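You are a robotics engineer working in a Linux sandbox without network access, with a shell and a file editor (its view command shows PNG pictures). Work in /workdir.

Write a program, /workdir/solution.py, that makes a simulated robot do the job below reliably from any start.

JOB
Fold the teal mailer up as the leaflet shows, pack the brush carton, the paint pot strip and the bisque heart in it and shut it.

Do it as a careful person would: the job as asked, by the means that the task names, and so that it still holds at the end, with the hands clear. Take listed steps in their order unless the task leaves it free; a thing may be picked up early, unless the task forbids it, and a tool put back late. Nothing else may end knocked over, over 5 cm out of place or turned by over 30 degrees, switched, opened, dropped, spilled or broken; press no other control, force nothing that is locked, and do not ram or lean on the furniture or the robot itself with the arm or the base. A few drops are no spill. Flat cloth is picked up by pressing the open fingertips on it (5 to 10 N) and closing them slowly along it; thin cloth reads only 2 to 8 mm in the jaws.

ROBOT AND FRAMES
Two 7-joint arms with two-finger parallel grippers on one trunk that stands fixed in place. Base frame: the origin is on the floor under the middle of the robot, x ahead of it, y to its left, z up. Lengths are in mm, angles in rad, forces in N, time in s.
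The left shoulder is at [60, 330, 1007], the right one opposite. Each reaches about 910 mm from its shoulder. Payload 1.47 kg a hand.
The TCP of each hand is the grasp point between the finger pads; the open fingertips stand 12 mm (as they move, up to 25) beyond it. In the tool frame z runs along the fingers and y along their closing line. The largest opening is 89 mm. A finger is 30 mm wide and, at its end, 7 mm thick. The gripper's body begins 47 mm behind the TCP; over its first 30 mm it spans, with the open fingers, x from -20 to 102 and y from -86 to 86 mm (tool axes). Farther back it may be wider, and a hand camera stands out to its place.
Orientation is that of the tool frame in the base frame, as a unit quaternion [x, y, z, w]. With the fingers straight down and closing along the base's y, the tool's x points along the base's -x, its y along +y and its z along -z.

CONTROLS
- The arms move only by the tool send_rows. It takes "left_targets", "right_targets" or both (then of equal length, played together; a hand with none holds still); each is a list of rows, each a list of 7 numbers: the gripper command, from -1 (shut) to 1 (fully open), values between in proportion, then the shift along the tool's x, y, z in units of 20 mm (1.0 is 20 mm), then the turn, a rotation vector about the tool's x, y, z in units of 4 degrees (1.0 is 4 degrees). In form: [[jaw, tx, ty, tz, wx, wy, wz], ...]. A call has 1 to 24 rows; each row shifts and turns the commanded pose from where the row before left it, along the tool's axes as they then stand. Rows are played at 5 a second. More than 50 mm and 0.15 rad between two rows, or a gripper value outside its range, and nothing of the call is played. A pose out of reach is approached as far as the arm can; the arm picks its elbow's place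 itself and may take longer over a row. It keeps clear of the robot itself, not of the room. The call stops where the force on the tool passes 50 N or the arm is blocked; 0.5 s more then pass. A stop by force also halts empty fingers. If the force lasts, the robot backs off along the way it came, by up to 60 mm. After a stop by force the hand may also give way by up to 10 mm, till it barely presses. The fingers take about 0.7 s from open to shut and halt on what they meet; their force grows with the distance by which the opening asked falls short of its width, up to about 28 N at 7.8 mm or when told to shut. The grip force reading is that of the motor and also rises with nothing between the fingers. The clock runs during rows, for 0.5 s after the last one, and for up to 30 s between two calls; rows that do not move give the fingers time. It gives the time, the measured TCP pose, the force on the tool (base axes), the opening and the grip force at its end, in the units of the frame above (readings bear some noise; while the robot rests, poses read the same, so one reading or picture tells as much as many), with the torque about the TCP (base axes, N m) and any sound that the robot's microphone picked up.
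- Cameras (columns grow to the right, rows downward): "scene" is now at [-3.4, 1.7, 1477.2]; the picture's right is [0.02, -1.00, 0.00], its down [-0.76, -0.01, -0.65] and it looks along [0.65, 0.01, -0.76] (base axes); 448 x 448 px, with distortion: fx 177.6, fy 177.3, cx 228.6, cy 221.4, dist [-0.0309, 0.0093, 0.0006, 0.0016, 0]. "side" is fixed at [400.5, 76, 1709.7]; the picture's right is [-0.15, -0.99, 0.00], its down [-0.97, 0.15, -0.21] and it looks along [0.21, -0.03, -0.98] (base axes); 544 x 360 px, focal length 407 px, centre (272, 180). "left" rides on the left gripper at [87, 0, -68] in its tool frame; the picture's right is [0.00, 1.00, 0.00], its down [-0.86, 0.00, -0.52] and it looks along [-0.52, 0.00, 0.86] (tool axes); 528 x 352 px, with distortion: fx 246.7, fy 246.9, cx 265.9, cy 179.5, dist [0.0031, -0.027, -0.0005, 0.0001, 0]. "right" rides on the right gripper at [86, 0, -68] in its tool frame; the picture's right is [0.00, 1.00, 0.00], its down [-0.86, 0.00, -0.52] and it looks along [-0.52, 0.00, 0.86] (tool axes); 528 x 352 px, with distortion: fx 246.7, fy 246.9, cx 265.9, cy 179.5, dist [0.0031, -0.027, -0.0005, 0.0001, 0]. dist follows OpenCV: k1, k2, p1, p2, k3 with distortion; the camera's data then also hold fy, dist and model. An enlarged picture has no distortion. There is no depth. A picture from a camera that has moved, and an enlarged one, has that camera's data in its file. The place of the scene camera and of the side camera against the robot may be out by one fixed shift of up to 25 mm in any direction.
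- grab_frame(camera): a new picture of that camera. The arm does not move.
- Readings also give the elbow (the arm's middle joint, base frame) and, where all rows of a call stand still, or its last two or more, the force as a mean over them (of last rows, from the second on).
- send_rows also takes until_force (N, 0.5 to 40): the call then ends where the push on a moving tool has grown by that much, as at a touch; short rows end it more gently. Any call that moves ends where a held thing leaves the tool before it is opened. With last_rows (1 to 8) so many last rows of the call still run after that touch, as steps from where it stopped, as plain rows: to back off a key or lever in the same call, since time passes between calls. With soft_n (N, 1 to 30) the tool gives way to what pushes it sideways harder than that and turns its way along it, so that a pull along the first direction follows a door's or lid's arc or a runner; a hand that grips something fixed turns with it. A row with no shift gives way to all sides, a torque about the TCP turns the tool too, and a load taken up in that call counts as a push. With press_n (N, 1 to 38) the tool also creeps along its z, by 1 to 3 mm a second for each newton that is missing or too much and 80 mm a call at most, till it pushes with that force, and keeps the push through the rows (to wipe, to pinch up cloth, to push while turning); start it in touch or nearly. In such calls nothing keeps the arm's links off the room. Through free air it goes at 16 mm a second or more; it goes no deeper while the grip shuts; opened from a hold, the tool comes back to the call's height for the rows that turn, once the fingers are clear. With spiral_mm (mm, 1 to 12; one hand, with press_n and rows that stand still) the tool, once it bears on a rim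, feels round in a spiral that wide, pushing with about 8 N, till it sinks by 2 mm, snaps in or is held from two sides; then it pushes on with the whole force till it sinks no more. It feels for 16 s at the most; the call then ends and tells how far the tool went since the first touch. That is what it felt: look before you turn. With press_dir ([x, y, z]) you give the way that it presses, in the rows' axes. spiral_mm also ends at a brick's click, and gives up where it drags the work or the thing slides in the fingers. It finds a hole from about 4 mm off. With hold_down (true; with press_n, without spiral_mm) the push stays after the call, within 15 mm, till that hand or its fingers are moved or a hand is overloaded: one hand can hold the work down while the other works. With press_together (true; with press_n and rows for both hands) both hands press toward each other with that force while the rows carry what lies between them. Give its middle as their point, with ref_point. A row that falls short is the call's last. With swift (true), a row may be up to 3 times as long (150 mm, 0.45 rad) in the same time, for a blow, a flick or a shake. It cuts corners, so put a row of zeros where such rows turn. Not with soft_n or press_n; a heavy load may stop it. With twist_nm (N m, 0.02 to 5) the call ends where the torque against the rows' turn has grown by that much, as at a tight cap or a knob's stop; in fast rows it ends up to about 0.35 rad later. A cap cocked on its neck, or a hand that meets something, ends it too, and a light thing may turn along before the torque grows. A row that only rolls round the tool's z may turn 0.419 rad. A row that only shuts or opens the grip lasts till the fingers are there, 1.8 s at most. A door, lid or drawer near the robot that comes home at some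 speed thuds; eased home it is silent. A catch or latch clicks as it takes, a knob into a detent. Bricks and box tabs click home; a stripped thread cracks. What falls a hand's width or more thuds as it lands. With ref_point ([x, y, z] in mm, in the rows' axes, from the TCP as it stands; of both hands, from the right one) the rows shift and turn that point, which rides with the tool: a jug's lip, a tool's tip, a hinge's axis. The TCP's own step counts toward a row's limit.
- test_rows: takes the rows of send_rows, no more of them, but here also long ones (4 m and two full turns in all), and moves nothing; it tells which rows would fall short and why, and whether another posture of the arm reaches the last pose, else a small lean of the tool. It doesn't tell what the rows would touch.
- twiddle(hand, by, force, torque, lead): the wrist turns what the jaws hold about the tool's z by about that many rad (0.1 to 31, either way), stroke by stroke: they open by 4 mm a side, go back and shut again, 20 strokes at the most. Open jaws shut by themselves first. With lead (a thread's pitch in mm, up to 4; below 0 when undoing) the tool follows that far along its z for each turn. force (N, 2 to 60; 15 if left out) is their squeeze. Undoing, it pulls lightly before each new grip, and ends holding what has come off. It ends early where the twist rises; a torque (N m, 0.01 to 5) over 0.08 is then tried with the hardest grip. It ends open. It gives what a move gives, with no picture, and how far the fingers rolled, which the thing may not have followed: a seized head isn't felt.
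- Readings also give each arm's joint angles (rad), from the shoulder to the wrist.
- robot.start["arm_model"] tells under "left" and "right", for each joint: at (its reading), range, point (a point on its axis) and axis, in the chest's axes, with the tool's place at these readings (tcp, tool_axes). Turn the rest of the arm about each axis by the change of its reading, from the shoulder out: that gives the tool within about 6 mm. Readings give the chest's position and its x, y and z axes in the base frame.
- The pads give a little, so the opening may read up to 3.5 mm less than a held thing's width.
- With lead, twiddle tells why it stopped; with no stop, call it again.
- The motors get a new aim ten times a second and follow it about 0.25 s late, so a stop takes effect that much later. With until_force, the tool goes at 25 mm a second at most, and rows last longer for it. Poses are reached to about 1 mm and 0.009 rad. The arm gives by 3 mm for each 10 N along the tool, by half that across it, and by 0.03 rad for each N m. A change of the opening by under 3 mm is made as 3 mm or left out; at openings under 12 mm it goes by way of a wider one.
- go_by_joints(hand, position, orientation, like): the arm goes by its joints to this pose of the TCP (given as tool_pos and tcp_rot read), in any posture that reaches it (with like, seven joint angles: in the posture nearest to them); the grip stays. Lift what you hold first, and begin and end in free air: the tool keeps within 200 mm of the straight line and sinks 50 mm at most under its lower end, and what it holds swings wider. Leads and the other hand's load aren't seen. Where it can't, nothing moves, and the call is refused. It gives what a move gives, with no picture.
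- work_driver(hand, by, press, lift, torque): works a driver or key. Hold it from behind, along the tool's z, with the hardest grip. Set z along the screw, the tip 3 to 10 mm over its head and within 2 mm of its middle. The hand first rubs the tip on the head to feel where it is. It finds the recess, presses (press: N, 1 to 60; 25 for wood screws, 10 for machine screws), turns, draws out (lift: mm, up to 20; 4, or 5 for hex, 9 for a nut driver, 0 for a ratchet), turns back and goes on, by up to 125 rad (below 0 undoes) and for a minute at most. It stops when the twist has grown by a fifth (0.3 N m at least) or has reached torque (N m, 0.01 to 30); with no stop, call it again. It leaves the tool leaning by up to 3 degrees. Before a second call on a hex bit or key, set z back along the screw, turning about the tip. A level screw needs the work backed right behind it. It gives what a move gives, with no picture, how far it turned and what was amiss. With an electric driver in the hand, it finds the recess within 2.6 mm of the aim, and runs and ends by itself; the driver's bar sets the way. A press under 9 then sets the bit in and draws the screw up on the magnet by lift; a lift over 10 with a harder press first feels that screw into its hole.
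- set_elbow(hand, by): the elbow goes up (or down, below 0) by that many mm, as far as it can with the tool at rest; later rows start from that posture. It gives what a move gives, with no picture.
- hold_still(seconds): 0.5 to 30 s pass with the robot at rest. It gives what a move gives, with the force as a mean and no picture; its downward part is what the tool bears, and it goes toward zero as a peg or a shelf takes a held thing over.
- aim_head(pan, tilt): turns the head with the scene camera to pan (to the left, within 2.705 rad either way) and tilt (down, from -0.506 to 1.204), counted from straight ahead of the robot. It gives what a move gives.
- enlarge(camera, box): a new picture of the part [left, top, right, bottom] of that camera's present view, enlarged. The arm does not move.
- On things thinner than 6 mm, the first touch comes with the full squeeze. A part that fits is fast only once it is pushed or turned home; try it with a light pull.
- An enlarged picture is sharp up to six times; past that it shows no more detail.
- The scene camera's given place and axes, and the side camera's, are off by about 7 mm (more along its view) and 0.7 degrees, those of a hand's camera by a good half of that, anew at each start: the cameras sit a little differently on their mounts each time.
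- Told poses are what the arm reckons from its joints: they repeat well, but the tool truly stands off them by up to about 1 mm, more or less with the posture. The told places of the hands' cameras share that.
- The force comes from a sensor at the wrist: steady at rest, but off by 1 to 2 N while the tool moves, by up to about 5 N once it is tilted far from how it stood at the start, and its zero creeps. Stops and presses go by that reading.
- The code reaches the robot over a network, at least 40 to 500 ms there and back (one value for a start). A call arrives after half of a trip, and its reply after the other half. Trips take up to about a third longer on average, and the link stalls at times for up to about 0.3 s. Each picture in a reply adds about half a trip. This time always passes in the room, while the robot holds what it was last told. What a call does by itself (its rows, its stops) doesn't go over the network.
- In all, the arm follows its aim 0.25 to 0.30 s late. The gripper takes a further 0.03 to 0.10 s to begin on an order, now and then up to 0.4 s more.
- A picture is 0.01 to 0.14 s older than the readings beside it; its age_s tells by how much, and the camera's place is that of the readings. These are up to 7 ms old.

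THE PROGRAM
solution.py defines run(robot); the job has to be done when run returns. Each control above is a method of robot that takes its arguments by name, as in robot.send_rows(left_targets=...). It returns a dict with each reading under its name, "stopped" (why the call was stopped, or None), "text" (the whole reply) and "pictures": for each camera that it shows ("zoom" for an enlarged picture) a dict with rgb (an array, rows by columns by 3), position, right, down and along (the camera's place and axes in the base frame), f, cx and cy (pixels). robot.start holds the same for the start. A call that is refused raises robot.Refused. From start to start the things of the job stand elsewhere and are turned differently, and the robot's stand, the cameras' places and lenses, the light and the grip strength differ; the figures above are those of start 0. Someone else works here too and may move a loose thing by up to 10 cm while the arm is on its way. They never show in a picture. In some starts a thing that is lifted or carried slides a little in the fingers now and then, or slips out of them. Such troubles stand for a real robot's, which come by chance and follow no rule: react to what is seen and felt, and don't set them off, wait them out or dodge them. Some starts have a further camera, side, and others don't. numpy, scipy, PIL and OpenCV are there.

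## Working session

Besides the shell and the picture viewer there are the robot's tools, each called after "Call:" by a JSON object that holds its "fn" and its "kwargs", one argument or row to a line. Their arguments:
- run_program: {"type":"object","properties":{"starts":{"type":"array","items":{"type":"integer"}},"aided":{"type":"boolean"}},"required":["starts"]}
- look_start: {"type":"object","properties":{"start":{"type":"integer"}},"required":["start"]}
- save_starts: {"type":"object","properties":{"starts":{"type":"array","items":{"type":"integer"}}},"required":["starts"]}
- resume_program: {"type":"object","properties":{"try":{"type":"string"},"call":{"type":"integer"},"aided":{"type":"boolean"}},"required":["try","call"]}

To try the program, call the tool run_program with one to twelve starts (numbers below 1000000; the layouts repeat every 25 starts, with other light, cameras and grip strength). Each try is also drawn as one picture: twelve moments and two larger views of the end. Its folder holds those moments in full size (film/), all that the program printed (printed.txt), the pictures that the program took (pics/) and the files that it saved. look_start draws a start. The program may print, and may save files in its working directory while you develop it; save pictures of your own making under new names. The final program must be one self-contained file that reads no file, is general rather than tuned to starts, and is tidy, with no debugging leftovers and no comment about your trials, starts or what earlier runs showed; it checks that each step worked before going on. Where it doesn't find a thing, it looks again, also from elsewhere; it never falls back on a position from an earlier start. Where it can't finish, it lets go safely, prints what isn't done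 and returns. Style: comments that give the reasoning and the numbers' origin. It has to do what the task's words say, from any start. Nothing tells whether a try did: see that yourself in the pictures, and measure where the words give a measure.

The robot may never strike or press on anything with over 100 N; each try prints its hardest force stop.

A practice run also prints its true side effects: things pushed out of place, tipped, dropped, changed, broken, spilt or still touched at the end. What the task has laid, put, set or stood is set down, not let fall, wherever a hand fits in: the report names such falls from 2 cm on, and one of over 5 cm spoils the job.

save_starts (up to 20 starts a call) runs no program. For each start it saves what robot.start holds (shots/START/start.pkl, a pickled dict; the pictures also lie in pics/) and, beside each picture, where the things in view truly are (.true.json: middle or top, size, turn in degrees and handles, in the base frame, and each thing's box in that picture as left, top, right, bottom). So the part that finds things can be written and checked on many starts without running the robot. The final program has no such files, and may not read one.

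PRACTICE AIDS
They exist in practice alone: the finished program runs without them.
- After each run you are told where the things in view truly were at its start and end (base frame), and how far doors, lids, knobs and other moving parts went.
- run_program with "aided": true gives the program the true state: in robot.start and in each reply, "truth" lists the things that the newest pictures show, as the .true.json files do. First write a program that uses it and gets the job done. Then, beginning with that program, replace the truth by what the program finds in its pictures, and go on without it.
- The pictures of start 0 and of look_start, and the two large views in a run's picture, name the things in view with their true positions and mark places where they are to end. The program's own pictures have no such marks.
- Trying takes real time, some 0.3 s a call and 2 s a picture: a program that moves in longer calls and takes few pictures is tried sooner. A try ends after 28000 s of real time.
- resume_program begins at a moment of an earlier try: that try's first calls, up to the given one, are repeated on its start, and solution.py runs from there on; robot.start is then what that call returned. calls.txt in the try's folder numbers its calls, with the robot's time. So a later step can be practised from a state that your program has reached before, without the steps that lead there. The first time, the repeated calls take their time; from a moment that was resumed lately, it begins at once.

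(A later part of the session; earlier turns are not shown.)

Call:
{"fn": "run_program", "kwargs": {
  "starts": [0,2,3,7,10,18,22,24],
  "aided": true
}}

```text
start 0: the program ran to its end; ended at 876 s after 559 calls; force stops 0; side effects: none; picture: runs/051_start0/film.png
truly, at the start (base frame, mm): teal mailer middle [628.0, 79.0, 752.0], turned -111.0 degrees; brush carton middle [520.0, -159.0, 758.0], turned -104.0 degrees; teal mailer inside top [632.0, 78.0, 753.0], turned -111.0 degrees; paint pot strip middle [764.0, 312.0, 758.0], turned 158.0 degrees; bisque heart middle [699.0, -155.0, 758.0], turned 151.0 degrees; drying fan plug middle [565.0, -372.0, 865.0], turned 0.0 degrees; teal mailer front wall middle [560.0, 105.0, 751.0], turned to 0.0 degrees (shut 90.0, open 0.0); teal mailer right inner wall middle [566.0, -84.0, 752.0], turned to -0.0 degrees (shut 90.0, open 0.0); teal mailer left front ear middle [596.0, 198.0, 751.0], turned to -0.0 degrees (shut 90.0, open 0.0); teal mailer right wall top middle [577.0, -55.0, 752.0], turned to -0.0 degrees (shut 90.0, open 0.0); teal mailer right front ear middle [525.0, 12.0, 751.0], turned to 0.0 degrees (shut 90.0, open 0.0); teal mailer right outer wall middle [589.0, -26.0, 752.0], turned to 0.0 degrees (shut 90.0, open 0.0); teal mailer left outer wall middle [668.0, 184.0, 752.0], turned to 0.0 degrees (shut 90.0, open 0.0); teal mailer left wall top middle [680.0, 214.0, 752.0], turned to 0.0 degrees (shut 90.0, open 0.0); teal mailer right back ear middle [661.0, -40.0, 752.0], turned to 0.0 degrees (shut 90.0, open 0.0); teal mailer left inner wall middle [690.0, 242.0, 752.0], turned to 0.0 degrees (shut 90.0, open 0.0)
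truly, at the end (base frame, mm): teal mailer middle [600.0, 163.0, 751.0], turned -89.0 degrees; brush carton middle [588.0, 165.0, 761.0], turned 91.0 degrees; teal mailer inside top [604.0, 163.0, 753.0], turned -89.0 degrees; paint pot strip middle [622.0, 165.0, 761.0], turned 93.0 degrees; bisque heart middle [607.0, 166.0, 777.0], turned -179.0 degrees; teal mailer left wall top middle [599.0, 243.0, 808.0], turned to 91.0 degrees (shut 90.0, open 0.0); teal mailer right wall top middle [601.0, 82.0, 809.0], turned to 87.7 degrees (shut 90.0, open 0.0); teal mailer left outer wall middle [598.0, 246.0, 780.0], turned to 89.5 degrees (shut 90.0, open 0.0); teal mailer left front ear middle [572.0, 242.0, 779.0], turned to 89.4 degrees (shut 90.0, open 0.0); teal mailer right outer wall middle [601.0, 79.0, 780.0], turned to 89.5 degrees (shut 90.0, open 0.0); teal mailer left inner wall middle [599.0, 239.0, 781.0], turned to 88.3 degrees (shut 90.0, open 0.0); teal mailer right front ear middle [575.0, 82.0, 779.0], turned to 89.3 degrees (shut 90.0, open 0.0); teal mailer left lid wing middle [600.0, 233.0, 786.0], turned to 94.1 degrees (shut 90.0, open 0.0); teal mailer left back ear middle [624.0, 243.0, 778.0], turned to 89.4 degrees (shut 90.0, open 0.0); teal mailer right inner wall middle [601.0, 86.0, 781.0], turned to 91.6 degrees (shut 90.0, open 0.0); teal mailer right back ear middle [627.0, 83.0, 778.0], turned to 89.4 degrees (shut 90.0, open 0.0)
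truly, parts that move: teal mailer front wall turns from 90 (shut) to 0 (open) degrees: 0 at the start, -2 to 137.7 on the way, 89.2 at the end; teal mailer right inner wall turns from 90 (shut) to 0 (open) degrees: -0 at the start, -0 to 109.5 on the way, 91.6 at the end; teal mailer left front ear turns from 90 (shut) to 0 (open) degrees: -0 at the start, -6.2 to 165.1 on the way, 89.4 at the end; teal mailer right wall top turns from 90 (shut) to 0 (open) degrees: -0 at the start, -0 to 88.8 on the way, 87.7 at the end; teal mailer right front ear turns from 90 (shut) to 0 (open) degrees: 0 at the start, -6.2 to 168 on the way, 89.3 at the end; teal mailer right outer wall turns from 90 (shut) to 0 (open) degrees: 0 at the start, 0 to 90.6 on the way, 89.5 at the end; teal mailer left outer wall turns from 90 (shut) to 0 (open) degrees: 0 at the start, 0 to 90.6 on the way, 89.5 at the end; teal mailer left wall top turns from 90 (shut) to 0 (open) degrees: 0 at the start, 0 to 99.1 on the way, 91 at the end
The mailer is folded, packed and shut.

start 2: the program ran to its end; ended at 1029 s after 601 calls; force stops 0; side effects: none; picture: runs/051_start2/film.png
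truly, at the start (base frame, mm): teal mailer middle [592.0, 64.0, 751.0], turned -75.0 degrees; brush carton middle [790.0, -256.0, 758.0], turned -161.0 degrees; teal mailer inside top [596.0, 65.0, 753.0], turned -75.0 degrees; paint pot strip middle [741.0, 358.0, 758.0], turned 46.0 degrees; bisque heart middle [547.0, -150.0, 758.0], turned 60.0 degrees; teal mailer right front ear middle [548.0, -51.0, 751.0], turned to -0.0 degrees (shut 90.0, open 0.0); teal mailer left front ear middle [496.0, 141.0, 751.0], turned to -0.0 degrees (shut 90.0, open 0.0); drying fan plug middle [565.0, -372.0, 865.0], turned 0.0 degrees; teal mailer front wall middle [521.0, 45.0, 751.0], turned to 0.0 degrees (shut 90.0, open 0.0); teal mailer right wall top middle [630.0, -74.0, 751.0], turned to -0.0 degrees (shut 90.0, open 0.0); teal mailer right inner wall middle [638.0, -104.0, 751.0], turned to -0.0 degrees (shut 90.0, open 0.0); teal mailer right outer wall middle [621.0, -44.0, 751.0], turned to -0.0 degrees (shut 90.0, open 0.0); teal mailer left wall top middle [554.0, 203.0, 751.0], turned to -0.0 degrees (shut 90.0, open 0.0); teal mailer left outer wall middle [563.0, 173.0, 751.0], turned to -0.0 degrees (shut 90.0, open 0.0); teal mailer left inner wall middle [546.0, 233.0, 751.0], turned to -0.0 degrees (shut 90.0, open 0.0); teal mailer left back ear middle [636.0, 179.0, 751.0], turned to 0.0 degrees (shut 90.0, open 0.0)
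truly, at the end (base frame, mm): teal mailer middle [550.0, 126.0, 751.0], turned -29.0 degrees; brush carton middle [546.0, 116.0, 761.0], turned 158.0 degrees; teal mailer inside top [552.0, 129.0, 753.0], turned -29.0 degrees; paint pot strip middle [556.0, 147.0, 761.0], turned 152.0 degrees; bisque heart middle [548.0, 133.0, 777.0], turned -111.0 degrees; teal mailer tuck flap middle [567.0, 156.0, 921.0], turned to 1.1 degrees (shut 90.0, open 0.0); teal mailer left lid wing middle [490.0, 208.0, 852.0], turned to -5.2 degrees (shut 90.0, open 0.0); teal mailer lid middle [570.0, 162.0, 852.0], turned to 5.1 degrees (shut 90.0, open 0.0); teal mailer right lid wing middle [623.0, 109.0, 850.0], turned to 88.6 degrees (shut 90.0, open 0.0); teal mailer left wall top middle [480.0, 165.0, 809.0], turned to 90.3 degrees (shut 90.0, open 0.0); teal mailer left back ear middle [493.0, 187.0, 778.0], turned to 89.4 degrees (shut 90.0, open 0.0); teal mailer right wall top middle [620.0, 87.0, 809.0], turned to 86.8 degrees (shut 90.0, open 0.0); teal mailer right front ear middle [607.0, 64.0, 778.0], turned to 89.4 degrees (shut 90.0, open 0.0); teal mailer front wall middle [528.0, 86.0, 780.0], turned to 90.1 degrees (shut 90.0, open 0.0); teal mailer back wall middle [572.0, 165.0, 780.0], turned to 90.3 degrees (shut 90.0, open 0.0); teal mailer left outer wall middle [477.0, 167.0, 780.0], turned to 89.5 degrees (shut 90.0, open 0.0)
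truly, parts that move: teal mailer right front ear turns from 90 (shut) to 0 (open) degrees: -0 at the start, -5.9 to 168.2 on the way, 89.4 at the end; teal mailer left front ear turns from 90 (shut) to 0 (open) degrees: -0 at the start, -5.9 to 166.7 on the way, 89.4 at the end; teal mailer front wall turns from 90 (shut) to 0 (open) degrees: 0 at the start, -2.3 to 137.6 on the way, 90.1 at the end; teal mailer right wall top turns from 90 (shut) to 0 (open) degrees: -0 at the start, -0 to 91.8 on the way, 86.8 at the end; teal mailer right inner wall turns from 90 (shut) to 0 (open) degrees: -0 at the start, -0 to 109.1 on the way, 92.4 at the end; teal mailer right outer wall turns from 90 (shut) to 0 (open) degrees: -0 at the start, -0 to 90.6 on the way, 89.5 at the end; teal mailer left wall top turns from 90 (shut) to 0 (open) degrees: -0 at the start, -0 to 99.2 on the way, 90.3 at the end; teal mailer left outer wall turns from 90 (shut) to 0 (open) degrees: -0 at the start, -1.9 to 90.6 on the way, 89.5 at the end
  starting over, as the left hand fell 80 mm short
  starting over, as the left hand fell 81 mm short
Not done: fold the lid's flaps; shut the lid

start 3: the program ran to its end; ended at 570 s after 346 calls; force stops 0; side effects: none; picture: runs/051_start3/film.png
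truly, at the start (base frame, mm): teal mailer middle [505.0, 60.0, 751.0], turned -92.0 degrees; brush carton middle [744.0, -162.0, 758.0], turned -123.0 degrees; teal mailer inside top [509.0, 60.0, 753.0], turned -92.0 degrees; paint pot strip middle [551.0, 357.0, 758.0], turned 63.0 degrees; bisque heart middle [542.0, -198.0, 758.0], turned 140.0 degrees; drying fan plug middle [515.0, -322.0, 865.0], turned 0.0 degrees; teal mailer right inner wall middle [498.0, -115.0, 751.0], turned to -0.0 degrees (shut 90.0, open 0.0); teal mailer right wall top middle [499.0, -84.0, 751.0], turned to -0.0 degrees (shut 90.0, open 0.0); teal mailer left front ear middle [436.0, 162.0, 751.0], turned to -0.0 degrees (shut 90.0, open 0.0); teal mailer right front ear middle [429.0, -36.0, 751.0], turned to -0.0 degrees (shut 90.0, open 0.0); teal mailer right outer wall middle [501.0, -52.0, 751.0], turned to -0.0 degrees (shut 90.0, open 0.0); teal mailer left wall top middle [510.0, 204.0, 751.0], turned to -0.0 degrees (shut 90.0, open 0.0); teal mailer left inner wall middle [512.0, 235.0, 751.0], turned to -0.0 degrees (shut 90.0, open 0.0); teal mailer left outer wall middle [509.0, 172.0, 751.0], turned to -0.0 degrees (shut 90.0, open 0.0); teal mailer right back ear middle [573.0, -42.0, 751.0], turned to 0.0 degrees (shut 90.0, open 0.0); teal mailer front wall middle [431.0, 63.0, 751.0], turned to -0.0 degrees (shut 90.0, open 0.0)
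truly, at the end (base frame, mm): teal mailer middle [572.0, 231.0, 751.0], turned -117.0 degrees; brush carton middle [744.0, -162.0, 758.0], turned -123.0 degrees; teal mailer inside top [576.0, 229.0, 753.0], turned -117.0 degrees; paint pot strip middle [772.0, 383.0, 758.0], turned 90.0 degrees; bisque heart middle [542.0, -198.0, 758.0], turned 140.0 degrees; teal mailer right lid wing middle [592.0, 116.0, 849.0], turned to -0.0 degrees (shut 90.0, open 0.0); teal mailer tuck flap middle [653.0, 189.0, 915.0], turned to -1.1 degrees (shut 90.0, open 0.0); teal mailer right back ear middle [575.0, 117.0, 777.0], turned to -9.3 degrees (shut 90.0, open 0.0); teal mailer lid middle [635.0, 198.0, 849.0], turned to -3.2 degrees (shut 90.0, open 0.0); teal mailer left lid wing middle [677.0, 280.0, 849.0], turned to 1.1 degrees (shut 90.0, open 0.0); teal mailer left front ear middle [581.0, 314.0, 781.0], turned to 94.7 degrees (shut 90.0, open 0.0); teal mailer right inner wall middle [491.0, 76.0, 752.0], turned to -0.0 degrees (shut 90.0, open 0.0); teal mailer right wall top middle [506.0, 103.0, 752.0], turned to 0.0 degrees (shut 90.0, open 0.0); teal mailer right front ear middle [496.0, 164.0, 780.0], turned to 44.6 degrees (shut 90.0, open 0.0); teal mailer left inner wall middle [653.0, 386.0, 752.0], turned to -0.0 degrees (shut 90.0, open 0.0); teal mailer left wall top middle [638.0, 358.0, 752.0], turned to 0.3 degrees (shut 90.0, open 0.0)
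truly, parts that move: teal mailer right inner wall turns from 90 (shut) to 0 (open) degrees: -0 at the start, -0 to -0 on the way, -0 at the end; teal mailer right wall top turns from 90 (shut) to 0 (open) degrees: -0 at the start, -0 to -0 on the way, 0 at the end; teal mailer left front ear turns from 90 (shut) to 0 (open) degrees: -0 at the start, -5.3 to 166.3 on the way, 94.7 at the end; teal mailer right front ear turns from 90 (shut) to 0 (open) degrees: -0 at the start, -5.3 to 77.5 on the way, 44.6 at the end; teal mailer right outer wall turns from 90 (shut) to 0 (open) degrees: -0 at the start, -0 to 0.6 on the way, 0.1 at the end; teal mailer left wall top turns from 90 (shut) to 0 (open) degrees: -0 at the start, -0 to 0.3 on the way, 0.3 at the end; teal mailer left inner wall turns from 90 (shut) to 0 (open) degrees: -0 at the start, -0 to -0 on the way, -0 at the end; teal mailer left outer wall turns from 90 (shut) to 0 (open) degrees: -0 at the start, -0 to 0.1 on the way, 0 at the end
  starting over, as stopped in row 12 (right hand): the arm was blocked (forearm on something outside); the commanded pose is now the measured one
  starting over, as stopped in row 12 (right hand): the arm was blocked (forearm on something outside); the commanded pose is now the measured one
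  starting over, as stopped in row 13 (right hand): the arm was blocked (forearm on something outside); the commanded pose is now the measured one
  starting over, as stopped in row 12 (right hand): the arm was blocked (forearm on something outside); the commanded pose is now the measured one
Not done: fold the right front ear in; fold the right back ear in; roll the right wall over; roll the left wall over; pack the brush carton; pack the paint pot

start 7: the program ran to its end; ended at 944 s after 578 calls; force stops 0; side effects: none; picture: runs/051_start7/film.png
truly, at the start (base frame, mm): teal mailer middle [601.0, 23.0, 751.0], turned -60.0 degrees; brush carton middle [742.0, -223.0, 758.0], turned 166.0 degrees; teal mailer inside top [604.0, 25.0, 753.0], turned -60.0 degrees; paint pot strip middle [712.0, 310.0, 758.0], turned 18.0 degrees; bisque heart middle [789.0, -59.0, 758.0], turned 121.0 degrees; teal mailer left inner wall middle [513.0, 174.0, 751.0], turned to -0.0 degrees (shut 90.0, open 0.0); teal mailer left wall top middle [529.0, 147.0, 751.0], turned to -0.0 degrees (shut 90.0, open 0.0); teal mailer left front ear middle [488.0, 73.0, 751.0], turned to -0.0 degrees (shut 90.0, open 0.0); teal mailer left outer wall middle [545.0, 120.0, 751.0], turned to -0.0 degrees (shut 90.0, open 0.0); teal mailer left back ear middle [614.0, 145.0, 751.0], turned to 0.0 degrees (shut 90.0, open 0.0); teal mailer front wall middle [537.0, -14.0, 751.0], turned to 0.0 degrees (shut 90.0, open 0.0); drying fan plug middle [565.0, -372.0, 865.0], turned 0.0 degrees; teal mailer back wall middle [665.0, 60.0, 751.0], turned to -0.0 degrees (shut 90.0, open 0.0); teal mailer left lid wing middle [681.0, 176.0, 751.0], turned to 0.0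 degrees (shut 90.0, open 0.0); teal mailer right front ear middle [588.0, -99.0, 751.0], turned to -0.0 degrees (shut 90.0, open 0.0); teal mailer lid middle [728.0, 96.0, 751.0], turned to -0.0 degrees (shut 90.0, open 0.0)
truly, at the end (base frame, mm): teal mailer middle [600.0, 156.0, 751.0], turned -90.0 degrees; brush carton middle [589.0, 155.0, 761.0], turned 90.0 degrees; teal mailer inside top [604.0, 156.0, 753.0], turned -90.0 degrees; paint pot strip middle [621.0, 157.0, 761.0], turned -91.0 degrees; bisque heart middle [604.0, 162.0, 777.0], turned 137.0 degrees; teal mailer left wall top middle [600.0, 236.0, 809.0], turned to 89.4 degrees (shut 90.0, open 0.0); teal mailer right wall top middle [600.0, 75.0, 809.0], turned to 87.1 degrees (shut 90.0, open 0.0); teal mailer left outer wall middle [600.0, 239.0, 780.0], turned to 89.5 degrees (shut 90.0, open 0.0); teal mailer right outer wall middle [600.0, 72.0, 780.0], turned to 89.5 degrees (shut 90.0, open 0.0); teal mailer left front ear middle [574.0, 236.0, 779.0], turned to 89.4 degrees (shut 90.0, open 0.0); teal mailer right front ear middle [573.0, 76.0, 779.0], turned to 89.3 degrees (shut 90.0, open 0.0); teal mailer left inner wall middle [600.0, 232.0, 781.0], turned to 89.9 degrees (shut 90.0, open 0.0); teal mailer right inner wall middle [600.0, 79.0, 781.0], turned to 92.1 degrees (shut 90.0, open 0.0); teal mailer left lid wing middle [602.0, 226.0, 786.0], turned to 93.2 degrees (shut 90.0, open 0.0); teal mailer left back ear middle [626.0, 236.0, 778.0], turned to 89.4 degrees (shut 90.0, open 0.0); teal mailer right back ear middle [625.0, 75.0, 778.0], turned to 89.4 degrees (shut 90.0, open 0.0)
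truly, parts that move: teal mailer left inner wall turns from 90 (shut) to 0 (open) degrees: -0 at the start, -0 to 109.6 on the way, 89.9 at the end; teal mailer left wall top turns from 90 (shut) to 0 (open) degrees: -0 at the start, -0 to 99.2 on the way, 89.4 at the end; teal mailer left front ear turns from 90 (shut) to 0 (open) degrees: -0 at the start, -3.7 to 167.4 on the way, 89.4 at the end; teal mailer left outer wall turns from 90 (shut) to 0 (open) degrees: -0 at the start, -0.5 to 90.6 on the way, 89.5 at the end; teal mailer left back ear turns from 90 (shut) to 0 (open) degrees: 0 at the start, -17.5 to 172 on the way, 89.4 at the end; teal mailer front wall turns from 90 (shut) to 0 (open) degrees: 0 at the start, -1.9 to 136.4 on the way, 89.2 at the end; teal mailer back wall turns from 90 (shut) to 0 (open) degrees: -0 at the start, -0 to 142.6 on the way, 91.2 at the end; teal mailer left lid wing turns from 90 (shut) to 0 (open) degrees: 0 at the start, -0.3 to 172 on the way, 93.2 at the end
The mailer is folded, packed and shut.

start 10: the program ran to its end; ended at 979 s after 533 calls; force stops 0; side effects: none; picture: runs/051_start10/film.png
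truly, at the start (base frame, mm): teal mailer middle [576.0, -82.0, 751.0], turned -56.0 degrees; brush carton middle [636.0, -357.0, 758.0], turned 86.0 degrees; teal mailer inside top [579.0, -80.0, 753.0], turned -56.0 degrees; paint pot strip middle [564.0, 132.0, 758.0], turned -167.0 degrees; bisque heart middle [761.0, -287.0, 758.0], turned 155.0 degrees; drying fan plug middle [515.0, -472.0, 865.0], turned 0.0 degrees; teal mailer left inner wall middle [479.0, 63.0, 751.0], turned to -0.0 degrees (shut 90.0, open 0.0); teal mailer left wall top middle [496.0, 38.0, 751.0], turned to -0.0 degrees (shut 90.0, open 0.0); teal mailer left front ear middle [461.0, -40.0, 751.0], turned to -0.0 degrees (shut 90.0, open 0.0); teal mailer left outer wall middle [514.0, 11.0, 751.0], turned to -0.0 degrees (shut 90.0, open 0.0); teal mailer left back ear middle [581.0, 41.0, 751.0], turned to 0.0 degrees (shut 90.0, open 0.0); teal mailer front wall middle [515.0, -123.0, 751.0], turned to 0.0 degrees (shut 90.0, open 0.0); teal mailer right front ear middle [571.0, -205.0, 751.0], turned to -0.0 degrees (shut 90.0, open 0.0); teal mailer left lid wing middle [646.0, 76.0, 751.0], turned to 0.0 degrees (shut 90.0, open 0.0); teal mailer back wall middle [638.0, -41.0, 751.0], turned to -0.0 degrees (shut 90.0, open 0.0); teal mailer right outer wall middle [639.0, -175.0, 751.0], turned to -0.0 degrees (shut 90.0, open 0.0)
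truly, at the end (base frame, mm): teal mailer middle [574.0, 83.0, 751.0], turned -90.0 degrees; brush carton middle [560.0, 82.0, 761.0], turned -89.0 degrees; teal mailer inside top [578.0, 83.0, 753.0], turned -90.0 degrees; paint pot strip middle [597.0, 84.0, 761.0], turned 91.0 degrees; bisque heart middle [579.0, 84.0, 777.0], turned -178.0 degrees; teal mailer right wall top middle [574.0, 2.0, 809.0], turned to 85.6 degrees (shut 90.0, open 0.0); teal mailer left wall top middle [573.0, 163.0, 809.0], turned to 89.9 degrees (shut 90.0, open 0.0); teal mailer right outer wall middle [574.0, -1.0, 780.0], turned to 89.5 degrees (shut 90.0, open 0.0); teal mailer left outer wall middle [573.0, 166.0, 780.0], turned to 89.5 degrees (shut 90.0, open 0.0); teal mailer right front ear middle [548.0, 2.0, 779.0], turned to 89.4 degrees (shut 90.0, open 0.0); teal mailer left front ear middle [547.0, 163.0, 779.0], turned to 89.4 degrees (shut 90.0, open 0.0); teal mailer right inner wall middle [574.0, 6.0, 781.0], turned to 93.6 degrees (shut 90.0, open 0.0); teal mailer left inner wall middle [573.0, 159.0, 781.0], turned to 89.4 degrees (shut 90.0, open 0.0); teal mailer left lid wing middle [575.0, 153.0, 786.0], turned to 95.9 degrees (shut 90.0, open 0.0); teal mailer left back ear middle [599.0, 163.0, 778.0], turned to 89.4 degrees (shut 90.0, open 0.0); teal mailer right back ear middle [600.0, 3.0, 778.0], turned to 89.4 degrees (shut 90.0, open 0.0)
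truly, parts that move: teal mailer left inner wall turns from 90 (shut) to 0 (open) degrees: -0 at the start, -0 to 109 on the way, 89.4 at the end; teal mailer left wall top turns from 90 (shut) to 0 (open) degrees: -0 at the start, -0 to 98.7 on the way, 89.9 at the end; teal mailer left front ear turns from 90 (shut) to 0 (open) degrees: -0 at the start, -5.2 to 164.4 on the way, 89.4 at the end; teal mailer left outer wall turns from 90 (shut) to 0 (open) degrees: -0 at the start, -0.2 to 90.6 on the way, 89.5 at the end; teal mailer left back ear turns from 90 (shut) to 0 (open) degrees: 0 at the start, -20.8 to 172 on the way, 89.4 at the end; teal mailer front wall turns from 90 (shut) to 0 (open) degrees: 0 at the start, -1.9 to 137.3 on the way, 89.2 at the end; teal mailer right front ear turns from 90 (shut) to 0 (open) degrees: -0 at the start, -5.2 to 170.2 on the way, 89.4 at the end; teal mailer left lid wing turns from 90 (shut) to 0 (open) degrees: 0 at the start, 0 to 172 on the way, 95.9 at the end
The mailer is folded, packed and shut.

start 18: the program ran to its end; ended at 1037 s after 553 calls; force stops 0; side effects: none; picture: runs/051_start18/film.png
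truly, at the start (base frame, mm): teal mailer middle [592.0, -118.0, 751.0], turned -110.0 degrees; brush carton middle [717.0, -356.0, 758.0], turned 10.0 degrees; teal mailer inside top [595.0, -119.0, 753.0], turned -110.0 degrees; paint pot strip middle [689.0, 220.0, 758.0], turned -102.0 degrees; bisque heart middle [622.0, -328.0, 758.0], turned -72.0 degrees; teal mailer right inner wall middle [532.0, -282.0, 751.0], turned to -0.0 degrees (shut 90.0, open 0.0); teal mailer right front ear middle [489.0, -187.0, 751.0], turned to -0.0 degrees (shut 90.0, open 0.0); teal mailer right wall top middle [542.0, -253.0, 751.0], turned to -0.0 degrees (shut 90.0, open 0.0); teal mailer right outer wall middle [553.0, -223.0, 751.0], turned to -0.0 degrees (shut 90.0, open 0.0); teal mailer left front ear middle [558.0, 0.0, 751.0], turned to -0.0 degrees (shut 90.0, open 0.0); teal mailer right back ear middle [626.0, -236.0, 751.0], turned to 0.0 degrees (shut 90.0, open 0.0); drying fan plug middle [515.0, -522.0, 865.0], turned 0.0 degrees; teal mailer front wall middle [522.0, -93.0, 751.0], turned to 0.0 degrees (shut 90.0, open 0.0); teal mailer left outer wall middle [630.0, -13.0, 751.0], turned to -0.0 degrees (shut 90.0, open 0.0); teal mailer left wall top middle [641.0, 17.0, 751.0], turned to -0.0 degrees (shut 90.0, open 0.0); teal mailer left inner wall middle [651.0, 46.0, 751.0], turned to -0.0 degrees (shut 90.0, open 0.0)
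truly, at the end (base frame, mm): teal mailer middle [562.0, 81.0, 751.0], turned -88.0 degrees; brush carton middle [549.0, 78.0, 761.0], turned -87.0 degrees; teal mailer inside top [566.0, 81.0, 753.0], turned -88.0 degrees; paint pot strip middle [583.0, 80.0, 761.0], turned 93.0 degrees; bisque heart middle [569.0, 80.0, 777.0], turned -177.0 degrees; teal mailer left wall top middle [559.0, 161.0, 808.0], turned to 90.6 degrees (shut 90.0, open 0.0); teal mailer right wall top middle [566.0, 1.0, 809.0], turned to 87.2 degrees (shut 90.0, open 0.0); teal mailer left outer wall middle [559.0, 164.0, 780.0], turned to 89.5 degrees (shut 90.0, open 0.0); teal mailer left front ear middle [532.0, 160.0, 779.0], turned to 89.4 degrees (shut 90.0, open 0.0); teal mailer right outer wall middle [566.0, -3.0, 780.0], turned to 89.5 degrees (shut 90.0, open 0.0); teal mailer left inner wall middle [559.0, 157.0, 781.0], turned to 88.6 degrees (shut 90.0, open 0.0); teal mailer right front ear middle [539.0, 0.0, 779.0], turned to 89.4 degrees (shut 90.0, open 0.0); teal mailer left lid wing middle [561.0, 151.0, 786.0], turned to 94.5 degrees (shut 90.0, open 0.0); teal mailer left back ear middle [584.0, 162.0, 778.0], turned to 89.4 degrees (shut 90.0, open 0.0); teal mailer right inner wall middle [566.0, 4.0, 781.0], turned to 92.1 degrees (shut 90.0, open 0.0); teal mailer right lid wing middle [567.0, 11.0, 786.0], turned to 95.6 degrees (shut 90.0, open 0.0)
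truly, parts that move: teal mailer right inner wall turns from 90 (shut) to 0 (open) degrees: -0 at the start, -0 to 110.5 on the way, 92.1 at the end; teal mailer right front ear turns from 90 (shut) to 0 (open) degrees: -0 at the start, -4.8 to 169.3 on the way, 89.4 at the end; teal mailer right wall top turns from 90 (shut) to 0 (open) degrees: -0 at the start, -0 to 91.2 on the way, 87.2 at the end; teal mailer right outer wall turns from 90 (shut) to 0 (open) degrees: -0 at the start, -0 to 90.6 on the way, 89.5 at the end; teal mailer left front ear turns from 90 (shut) to 0 (open) degrees: -0 at the start, -4.8 to 169.1 on the way, 89.4 at the end; teal mailer right back ear turns from 90 (shut) to 0 (open) degrees: 0 at the start, -27.5 to 172 on the way, 89.4 at the end; teal mailer front wall turns from 90 (shut) to 0 (open) degrees: 0 at the start, -2.4 to 137 on the way, 89.2 at the end; teal mailer left outer wall turns from 90 (shut) to 0 (open) degrees: -0 at the start, -2.2 to 90.6 on the way, 89.5 at the end
  starting over, as stopped in row 4 (right hand): the held thing left the tool; the commanded pose is now the measured one
The mailer is folded, packed and shut.

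start 22: the program ran to its end; ended at 656 s after 357 calls; force stops 0; side effects: none; picture: runs/051_start22/film.png
truly, at the start (base frame, mm): teal mailer middle [601.0, 207.0, 751.0], turned 156.0 degrees; brush carton middle [721.0, -85.0, 758.0], turned -24.0 degrees; teal mailer inside top [600.0, 203.0, 753.0], turned 156.0 degrees; paint pot strip middle [568.0, 405.0, 758.0], turned -124.0 degrees; bisque heart middle [538.0, -160.0, 758.0], turned 169.0 degrees; teal mailer right inner wall middle [441.0, 278.0, 751.0], turned to -0.0 degrees (shut 90.0, open 0.0); teal mailer tuck flap middle [514.0, 10.0, 751.0], turned to -0.0 degrees (shut 90.0, open 0.0); teal mailer right wall top middle [470.0, 265.0, 751.0], turned to -0.0 degrees (shut 90.0, open 0.0); teal mailer right outer wall middle [499.0, 252.0, 751.0], turned to -0.0 degrees (shut 90.0, open 0.0); drying fan plug middle [515.0, -322.0, 865.0], turned 0.0 degrees; teal mailer right front ear middle [540.0, 313.0, 751.0], turned to -0.0 degrees (shut 90.0, open 0.0); teal mailer right back ear middle [481.0, 181.0, 751.0], turned to 0.0 degrees (shut 90.0, open 0.0); teal mailer lid middle [542.0, 73.0, 751.0], turned to -0.0 degrees (shut 90.0, open 0.0); teal mailer left lid wing middle [627.0, 36.0, 751.0], turned to 0.0 degrees (shut 90.0, open 0.0); teal mailer right lid wing middle [458.0, 111.0, 751.0], turned to 0.0 degrees (shut 90.0, open 0.0); teal mailer front wall middle [631.0, 274.0, 751.0], turned to 0.0 degrees (shut 90.0, open 0.0)
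truly, at the end (base frame, mm): teal mailer middle [572.0, 236.0, 751.0], turned -117.0 degrees; brush carton middle [721.0, -85.0, 758.0], turned -24.0 degrees; teal mailer inside top [575.0, 234.0, 753.0], turned -117.0 degrees; paint pot strip middle [772.0, 382.0, 758.0], turned 90.0 degrees; bisque heart middle [538.0, -160.0, 758.0], turned 169.0 degrees; teal mailer right lid wing middle [593.0, 121.0, 849.0], turned to -0.0 degrees (shut 90.0, open 0.0); teal mailer tuck flap middle [654.0, 194.0, 915.0], turned to -1.1 degrees (shut 90.0, open 0.0); teal mailer right back ear middle [576.0, 122.0, 777.0], turned to -12.0 degrees (shut 90.0, open 0.0); teal mailer left lid wing middle [677.0, 286.0, 849.0], turned to 1.1 degrees (shut 90.0, open 0.0); teal mailer lid middle [635.0, 203.0, 849.0], turned to -4.4 degrees (shut 90.0, open 0.0); teal mailer left front ear middle [580.0, 320.0, 781.0], turned to 93.4 degrees (shut 90.0, open 0.0); teal mailer right inner wall middle [492.0, 80.0, 752.0], turned to -0.0 degrees (shut 90.0, open 0.0); teal mailer right wall top middle [506.0, 108.0, 752.0], turned to 0.0 degrees (shut 90.0, open 0.0); teal mailer right front ear middle [495.0, 168.0, 780.0], turned to 39.0 degrees (shut 90.0, open 0.0); teal mailer left inner wall middle [651.0, 392.0, 752.0], turned to -0.0 degrees (shut 90.0, open 0.0); teal mailer left wall top middle [637.0, 364.0, 752.0], turned to 0.4 degrees (shut 90.0, open 0.0)
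truly, parts that move: teal mailer right inner wall turns from 90 (shut) to 0 (open) degrees: -0 at the start, -0 to -0 on the way, -0 at the end; teal mailer tuck flap turns from 90 (shut) to 0 (open) degrees: -0 at the start, -1.6 to 0.2 on the way, -1.1 at the end; teal mailer right wall top turns from 90 (shut) to 0 (open) degrees: -0 at the start, -0 to -0 on the way, 0 at the end; teal mailer right outer wall turns from 90 (shut) to 0 (open) degrees: -0 at the start, -0 to 0.2 on the way, 0 at the end; teal mailer right front ear turns from 90 (shut) to 0 (open) degrees: -0 at the start, -5 to 64.7 on the way, 39 at the end; teal mailer right back ear turns from 90 (shut) to 0 (open) degrees: 0 at the start, -27.1 to 0.1 on the way, -12 at the end; teal mailer lid turns from 90 (shut) to 0 (open) degrees: -0 at the start, -16.5 to 8.1 on the way, -4.4 at the end; teal mailer left lid wing turns from 90 (shut) to 0 (open) degrees: 0 at the start, 0 to 5.9 on the way, 1.1 at the end
  starting over, as stopped in row 12 (right hand): the arm was blocked (forearm on something outside); the commanded pose is now the measured one
  starting over, as stopped in row 12 (right hand): the arm was blocked (forearm on something outside); the commanded pose is now the measured one
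  starting over, as stopped in row 12 (right hand): the arm was blocked (forearm on something outside); the commanded pose is now the measured one
  starting over, as stopped in row 12 (right hand): the arm was blocked (forearm on something outside); the commanded pose is now the measured one
Not done: fold the right front ear in; fold the right back ear in; roll the right wall over; roll the left wall over; pack the brush carton; pack the paint pot

start 24: the program ran to its end; ended at 1017 s after 531 calls; force stops 0; side effects: none; picture: runs/051_start24/film.png
truly, at the start (base frame, mm): teal mailer middle [585.0, 100.0, 751.0], turned -111.0 degrees; brush carton middle [648.0, -120.0, 758.0], turned -10.0 degrees; teal mailer inside top [589.0, 98.0, 753.0], turned -111.0 degrees; paint pot strip middle [834.0, 231.0, 758.0], turned -161.0 degrees; bisque heart middle [560.0, -194.0, 758.0], turned -167.0 degrees; teal mailer right inner wall middle [522.0, -63.0, 751.0], turned to -0.0 degrees (shut 90.0, open 0.0); teal mailer right wall top middle [533.0, -35.0, 751.0], turned to -0.0 degrees (shut 90.0, open 0.0); teal mailer right outer wall middle [545.0, -5.0, 751.0], turned to -0.0 degrees (shut 90.0, open 0.0); teal mailer right front ear middle [482.0, 33.0, 751.0], turned to -0.0 degrees (shut 90.0, open 0.0); teal mailer right back ear middle [617.0, -19.0, 751.0], turned to 0.0 degrees (shut 90.0, open 0.0); teal mailer front wall middle [516.0, 126.0, 751.0], turned to 0.0 degrees (shut 90.0, open 0.0); teal mailer right lid wing middle [688.0, -39.0, 751.0], turned to 0.0 degrees (shut 90.0, open 0.0); teal mailer left front ear middle [553.0, 219.0, 751.0], turned to -0.0 degrees (shut 90.0, open 0.0); teal mailer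 back wall middle [654.0, 73.0, 751.0], turned to -0.0 degrees (shut 90.0, open 0.0); teal mailer lid middle [722.0, 47.0, 751.0], turned to -0.0 degrees (shut 90.0, open 0.0); teal mailer left outer wall middle [625.0, 204.0, 751.0], turned to -0.0 degrees (shut 90.0, open 0.0)
truly, at the end (base frame, mm): teal mailer middle [601.0, 163.0, 751.0], turned -89.0 degrees; brush carton middle [589.0, 163.0, 761.0], turned 90.0 degrees; teal mailer inside top [605.0, 163.0, 753.0], turned -89.0 degrees; paint pot strip middle [623.0, 164.0, 761.0], turned 92.0 degrees; bisque heart middle [607.0, 165.0, 777.0], turned -89.0 degrees; teal mailer left wall top middle [600.0, 243.0, 808.0], turned to 92.3 degrees (shut 90.0, open 0.0); teal mailer right wall top middle [602.0, 83.0, 809.0], turned to 88.2 degrees (shut 90.0, open 0.0); teal mailer left outer wall middle [599.0, 246.0, 780.0], turned to 89.5 degrees (shut 90.0, open 0.0); teal mailer left front ear middle [573.0, 243.0, 779.0], turned to 89.4 degrees (shut 90.0, open 0.0); teal mailer right outer wall middle [602.0, 79.0, 780.0], turned to 89.5 degrees (shut 90.0, open 0.0); teal mailer left inner wall middle [600.0, 239.0, 781.0], turned to 87.0 degrees (shut 90.0, open 0.0); teal mailer right front ear middle [575.0, 82.0, 779.0], turned to 89.3 degrees (shut 90.0, open 0.0); teal mailer left lid wing middle [601.0, 233.0, 786.0], turned to 95.8 degrees (shut 90.0, open 0.0); teal mailer left back ear middle [625.0, 243.0, 778.0], turned to 89.4 degrees (shut 90.0, open 0.0); teal mailer right inner wall middle [602.0, 87.0, 781.0], turned to 91.1 degrees (shut 90.0, open 0.0); teal mailer right back ear middle [627.0, 83.0, 778.0], turned to 89.4 degrees (shut 90.0, open 0.0)
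truly, parts that move: teal mailer right inner wall turns from 90 (shut) to 0 (open) degrees: -0 at the start, -0 to 109.1 on the way, 91.1 at the end; teal mailer right wall top turns from 90 (shut) to 0 (open) degrees: -0 at the start, -0 to 90.6 on the way, 88.2 at the end; teal mailer right outer wall turns from 90 (shut) to 0 (open) degrees: -0 at the start, -0 to 90.6 on the way, 89.5 at the end; teal mailer right front ear turns from 90 (shut) to 0 (open) degrees: -0 at the start, -6 to 163.4 on the way, 89.3 at the end; teal mailer right back ear turns from 90 (shut) to 0 (open) degrees: 0 at the start, -23.1 to 172 on the way, 89.4 at the end; teal mailer front wall turns from 90 (shut) to 0 (open) degrees: 0 at the start, -2.2 to 137.4 on the way, 89.2 at the end; teal mailer right lid wing turns from 90 (shut) to 0 (open) degrees: 0 at the start, -0.1 to 172 on the way, 103.3 at the end; teal mailer left front ear turns from 90 (shut) to 0 (open) degrees: -0 at the start, -6 to 167.2 on the way, 89.4 at the end
The mailer is folded, packed and shut.
```

```bash
cd /workdir; grep -A30 "^fold the lid" runs/051_start2/log.txt | cut -c1-230; tail -22 runs/051_start3/log.txt | cut -c1-200; sed -n 1,16p runs/051_start22/log.txt | cut -c1-150
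```

```text
fold the lid's flaps
    [478 t=832] (594,159,0.6) err(1.1,-1.3,0.6) F=90 B=90 lfe=90/89 lbe=90 lw=90/90 lt=90/90 li=90/89 rfe=90/89 rbe=90 rw=92/90 rt=90/87 ri=90/92 mf ([0.93], 1.0)
    [517 t=897] (524,178,2.3) err(0.3,-1.5,0.3) F=91 B=90 lfe=90 lbe=90/89 lw=90 lt=90/90 li=90 rfe=90/89 rbe=90/89 rw=92/90 rt=90/87 ri=90/92 rwg=14/11 mf ([1.57], 2.8)
    [527 t=914] (525,179,2.3) err(1.3,-1.5,0.3) F=91 B=91 lfe=90/89 lbe=90 lw=90/90 lt=90/90 li=90/89 rfe=90/89 rbe=90 rw=92/90 rt=90/87 ri=90/92 rwg=13/11 mf ([1.0], 1.4)
    [530 t=914] (526,179,2.3) err(1.5,-1.3,0.3) F=91 B=91 lfe=90/89 lbe=90 lw=90/90 lt=90/90 li=90/89 rfe=90/89 rbe=90 rw=92/90 rt=90/87 ri=90/92 rwg=13/11 mf ([0.98], 0.7)
    [545] STOP stopped in row 4 (right hand): the held thing left the tool; the commanded pose is now the measured one
    [570 t=980] (550,126,60.7) err(0.0,-0.5,-0.3) F=92/90 B=91 lfe=90 lbe=90 lw=90 lt=90/90 li=90 rfe=90/89 rbe=90/89 rw=92/90 rt=90/87 ri=90/92 rwg=90/89 mf ([1.59], 2.9)
    [580 t=997] (550,126,61.0) err(-0.3,-0.4,0.0) F=92/90 B=92/90 lfe=90 lbe=90/89 lw=90/90 lt=90/90 li=90 lwg=-7/-5 rfe=90/89 rbe=90 rw=92 rt=90/87 ri=90 rwg=89/89 mf ([1.43], 1.6)
    [583 t=997] (550,126,61.1) err(-0.3,-0.3,0.1) F=92/90 B=92/90 lfe=90 lbe=90/89 lw=90/90 lt=90/90 li=90 lwg=-7/-5 rfe=90/89 rbe=90 rw=92 rt=90/87 ri=90 rwg=89/89 mf ([1.46], 0.8)
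  starting over, as the left hand fell 80 mm short
    [592 t=1013] (550,126,61.0) err(-0.1,-0.3,0.0) F=91/90 B=91/90 lfe=90 lbe=90/89 lw=90/90 lt=90/90 li=90 rfe=90/89 rbe=90 rw=92 rt=90/87 ri=90 rwg=89/89 mf ([1.53], 1.6)
    [595 t=1013] (550,126,61.1) err(-0.2,-0.3,0.1) F=91/90 B=91/90 lfe=90 lbe=90/89 lw=90/90 lt=90/90 li=90 rfe=90/89 rbe=90 rw=92 rt=90/87 ri=90 rwg=89/89 mf ([1.55], 0.9)
  starting over, as the left hand fell 81 mm short
Not done: fold the lid's flaps; shut the lid
    [197 t=336] (570,181,19.5) err(1.5,-0.1,-0.5) F=90/90 B=79/78 lfe=98/95 lbe=-10/-10 rbe=-14/-10 mf ([0.2], 1.7)
fold the left back ear in
    [211 t=358] (571,180,19.5) err(0.5,-0.8,-0.5) F=90/90 B=83/83 lfe=98/95 lbe=96/95 rbe=-14/-9 mf ([0.23], 1.7)
fold the right front ear in
    [224 t=377] (570,181,19.4) err(0.1,0.1,-0.6) F=81 B=83 lfe=98/95 lbe=96/95 rbe=-10 mf ([0.24], 2.0)
    [237 t=399] (568,228,-26.2) err(-0.1,-1.7,-0.2) F=90/90 B=78/78 lfe=98/95 lbe=96/95 rbe=-8/-9 mf ([0.28], 1.5)
    [245] STOP stopped in row 12 (right hand): the arm was blocked (forearm on something outside); the commanded pose is now the measured one
  starting over, as stopped in row 12 (right hand): the arm was blocked (forearm on something outside); the commanded pose is now the measured one
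    [256 t=430] (573,231,-27.4) err(0.6,0.4,-0.4) F=80 B=76 lfe=98/95 lbe=96 rfe=41/40 rbe=-10/-9 mf ([0.54], 2.4)
    [268 t=448] (568,228,-26.2) err(-0.5,-1.0,-0.2) F=91/90 B=76/77 lfe=98/95 lbe=96/95 rfe=41/40 rbe=-8/-9 mf ([0.27], 1.4)
    [276] STOP stopped in row 12 (right hand): the arm was blocked (forearm on something outside); the commanded pose is now the measured one
  starting over, as stopped in row 12 (right hand): the arm was blocked (forearm on something outside); the commanded pose is now the measured one
    [287 t=477] (573,230,-27.6) err(0.9,0.6,-0.6) F=80 B=76 lfe=98/95 lbe=96 rfe=42/42 rbe=-10/-9 mf ([0.52], 2.2)
    [299 t=493] (568,227,-26.4) err(-0.6,-1.2,-0.4) F=91/89 B=76/77 lfe=98/95 lbe=96/95 rfe=42/42 rbe=-8/-9 mf ([0.35], 1.4)
    [307] STOP stopped in row 13 (right hand): the arm was blocked (forearm on something outside); the commanded pose is now the measured one
  starting over, as stopped in row 13 (right hand): the arm was blocked (forearm on something outside); the commanded pose is now the measured one
    [318 t=524] (573,229,-27.6) err(1.0,-0.2,-0.6) F=80 B=76 lfe=98/95 lbe=96 rfe=44/44 rbe=-9/-9 mf ([0.53], 2.0)
    [330 t=542] (568,227,-26.3) err(-0.6,-1.4,-0.3) F=91/90 B=76/76 lfe=98/95 lbe=96/95 rfe=44/44 rbe=-8/-9 mf ([0.31], 1.3)
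    [338] STOP stopped in row 12 (right hand): the arm was blocked (forearm on something outside); the commanded pose is now the measured one
  starting over, as stopped in row 12 (right hand): the arm was blocked (forearm on something outside); the commanded pose is now the measured one
    [339] STOP stopped in row 2 (right hand): the arm was blocked (forearm on something outside); the commanded pose is now the measured one
Not done: fold the right front ear in; fold the right back ear in; roll the right wall over; roll the left wall over; pack the brush carton; pack the paint pot strip; pack the bisque heart; fold the l
find the mailer and the things
    [21 t=37] (601,206,-113.9) err(1.0,-0.7,0.1) mf [0.17, 0.12, 0.08]
    table 749.8 431 468 -228 {'brush': [720.0, -85.0, -24.0], 'paint': [568.0, 404.0, -124.0], 'bisqu': [538.0, -159.0, 169.0]}
make room for the work
    [21] fetch paint pot strip left Grip(turn=0, lean=0) move_on_table [772.0, 384.0, 750.0, 90.0] z 30
lift the back wall
    [47 t=106] (601,206,-113.9) err(0.7,-0.4,0.1) mf ([0.12], 1.7)
    [52] STOP stopped in row 8 (right hand): the held thing left the tool; the commanded pose is now the measured one
    [57 t=129] (571,232,-89.8) err(0.6,-0.5,0.2) mf ([0.1], 1.7)
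    [66 t=150] (539,230,-61.2) err(0.5,-0.3,-0.2) mf ([0.1], 1.6)
    [72] STOP stopped in row 3 (left hand): the held thing left the tool; the commanded pose is now the measured one
    [76 t=172] (512,209,-28.2) err(0.2,-0.9,-0.2) mf ([0.14], 1.5)
    [83 t=181] (512,210,-28.3) err(0.5,-0.1,-0.3) mf ([0.21], 1.8)
    [94 t=199] (491,184,-3.3) err(0.1,0.2,-0.3) mf ([0.17], 1.5)
    [100 t=205] (491,184,-3.3) err(0.1,0.3,-0.3) mf ([0.2], 1.4)
    [110 t=217] (491,184,-2.0) err(0.3,-0.3,-0.0) mf ([0.15], 1.6)
```

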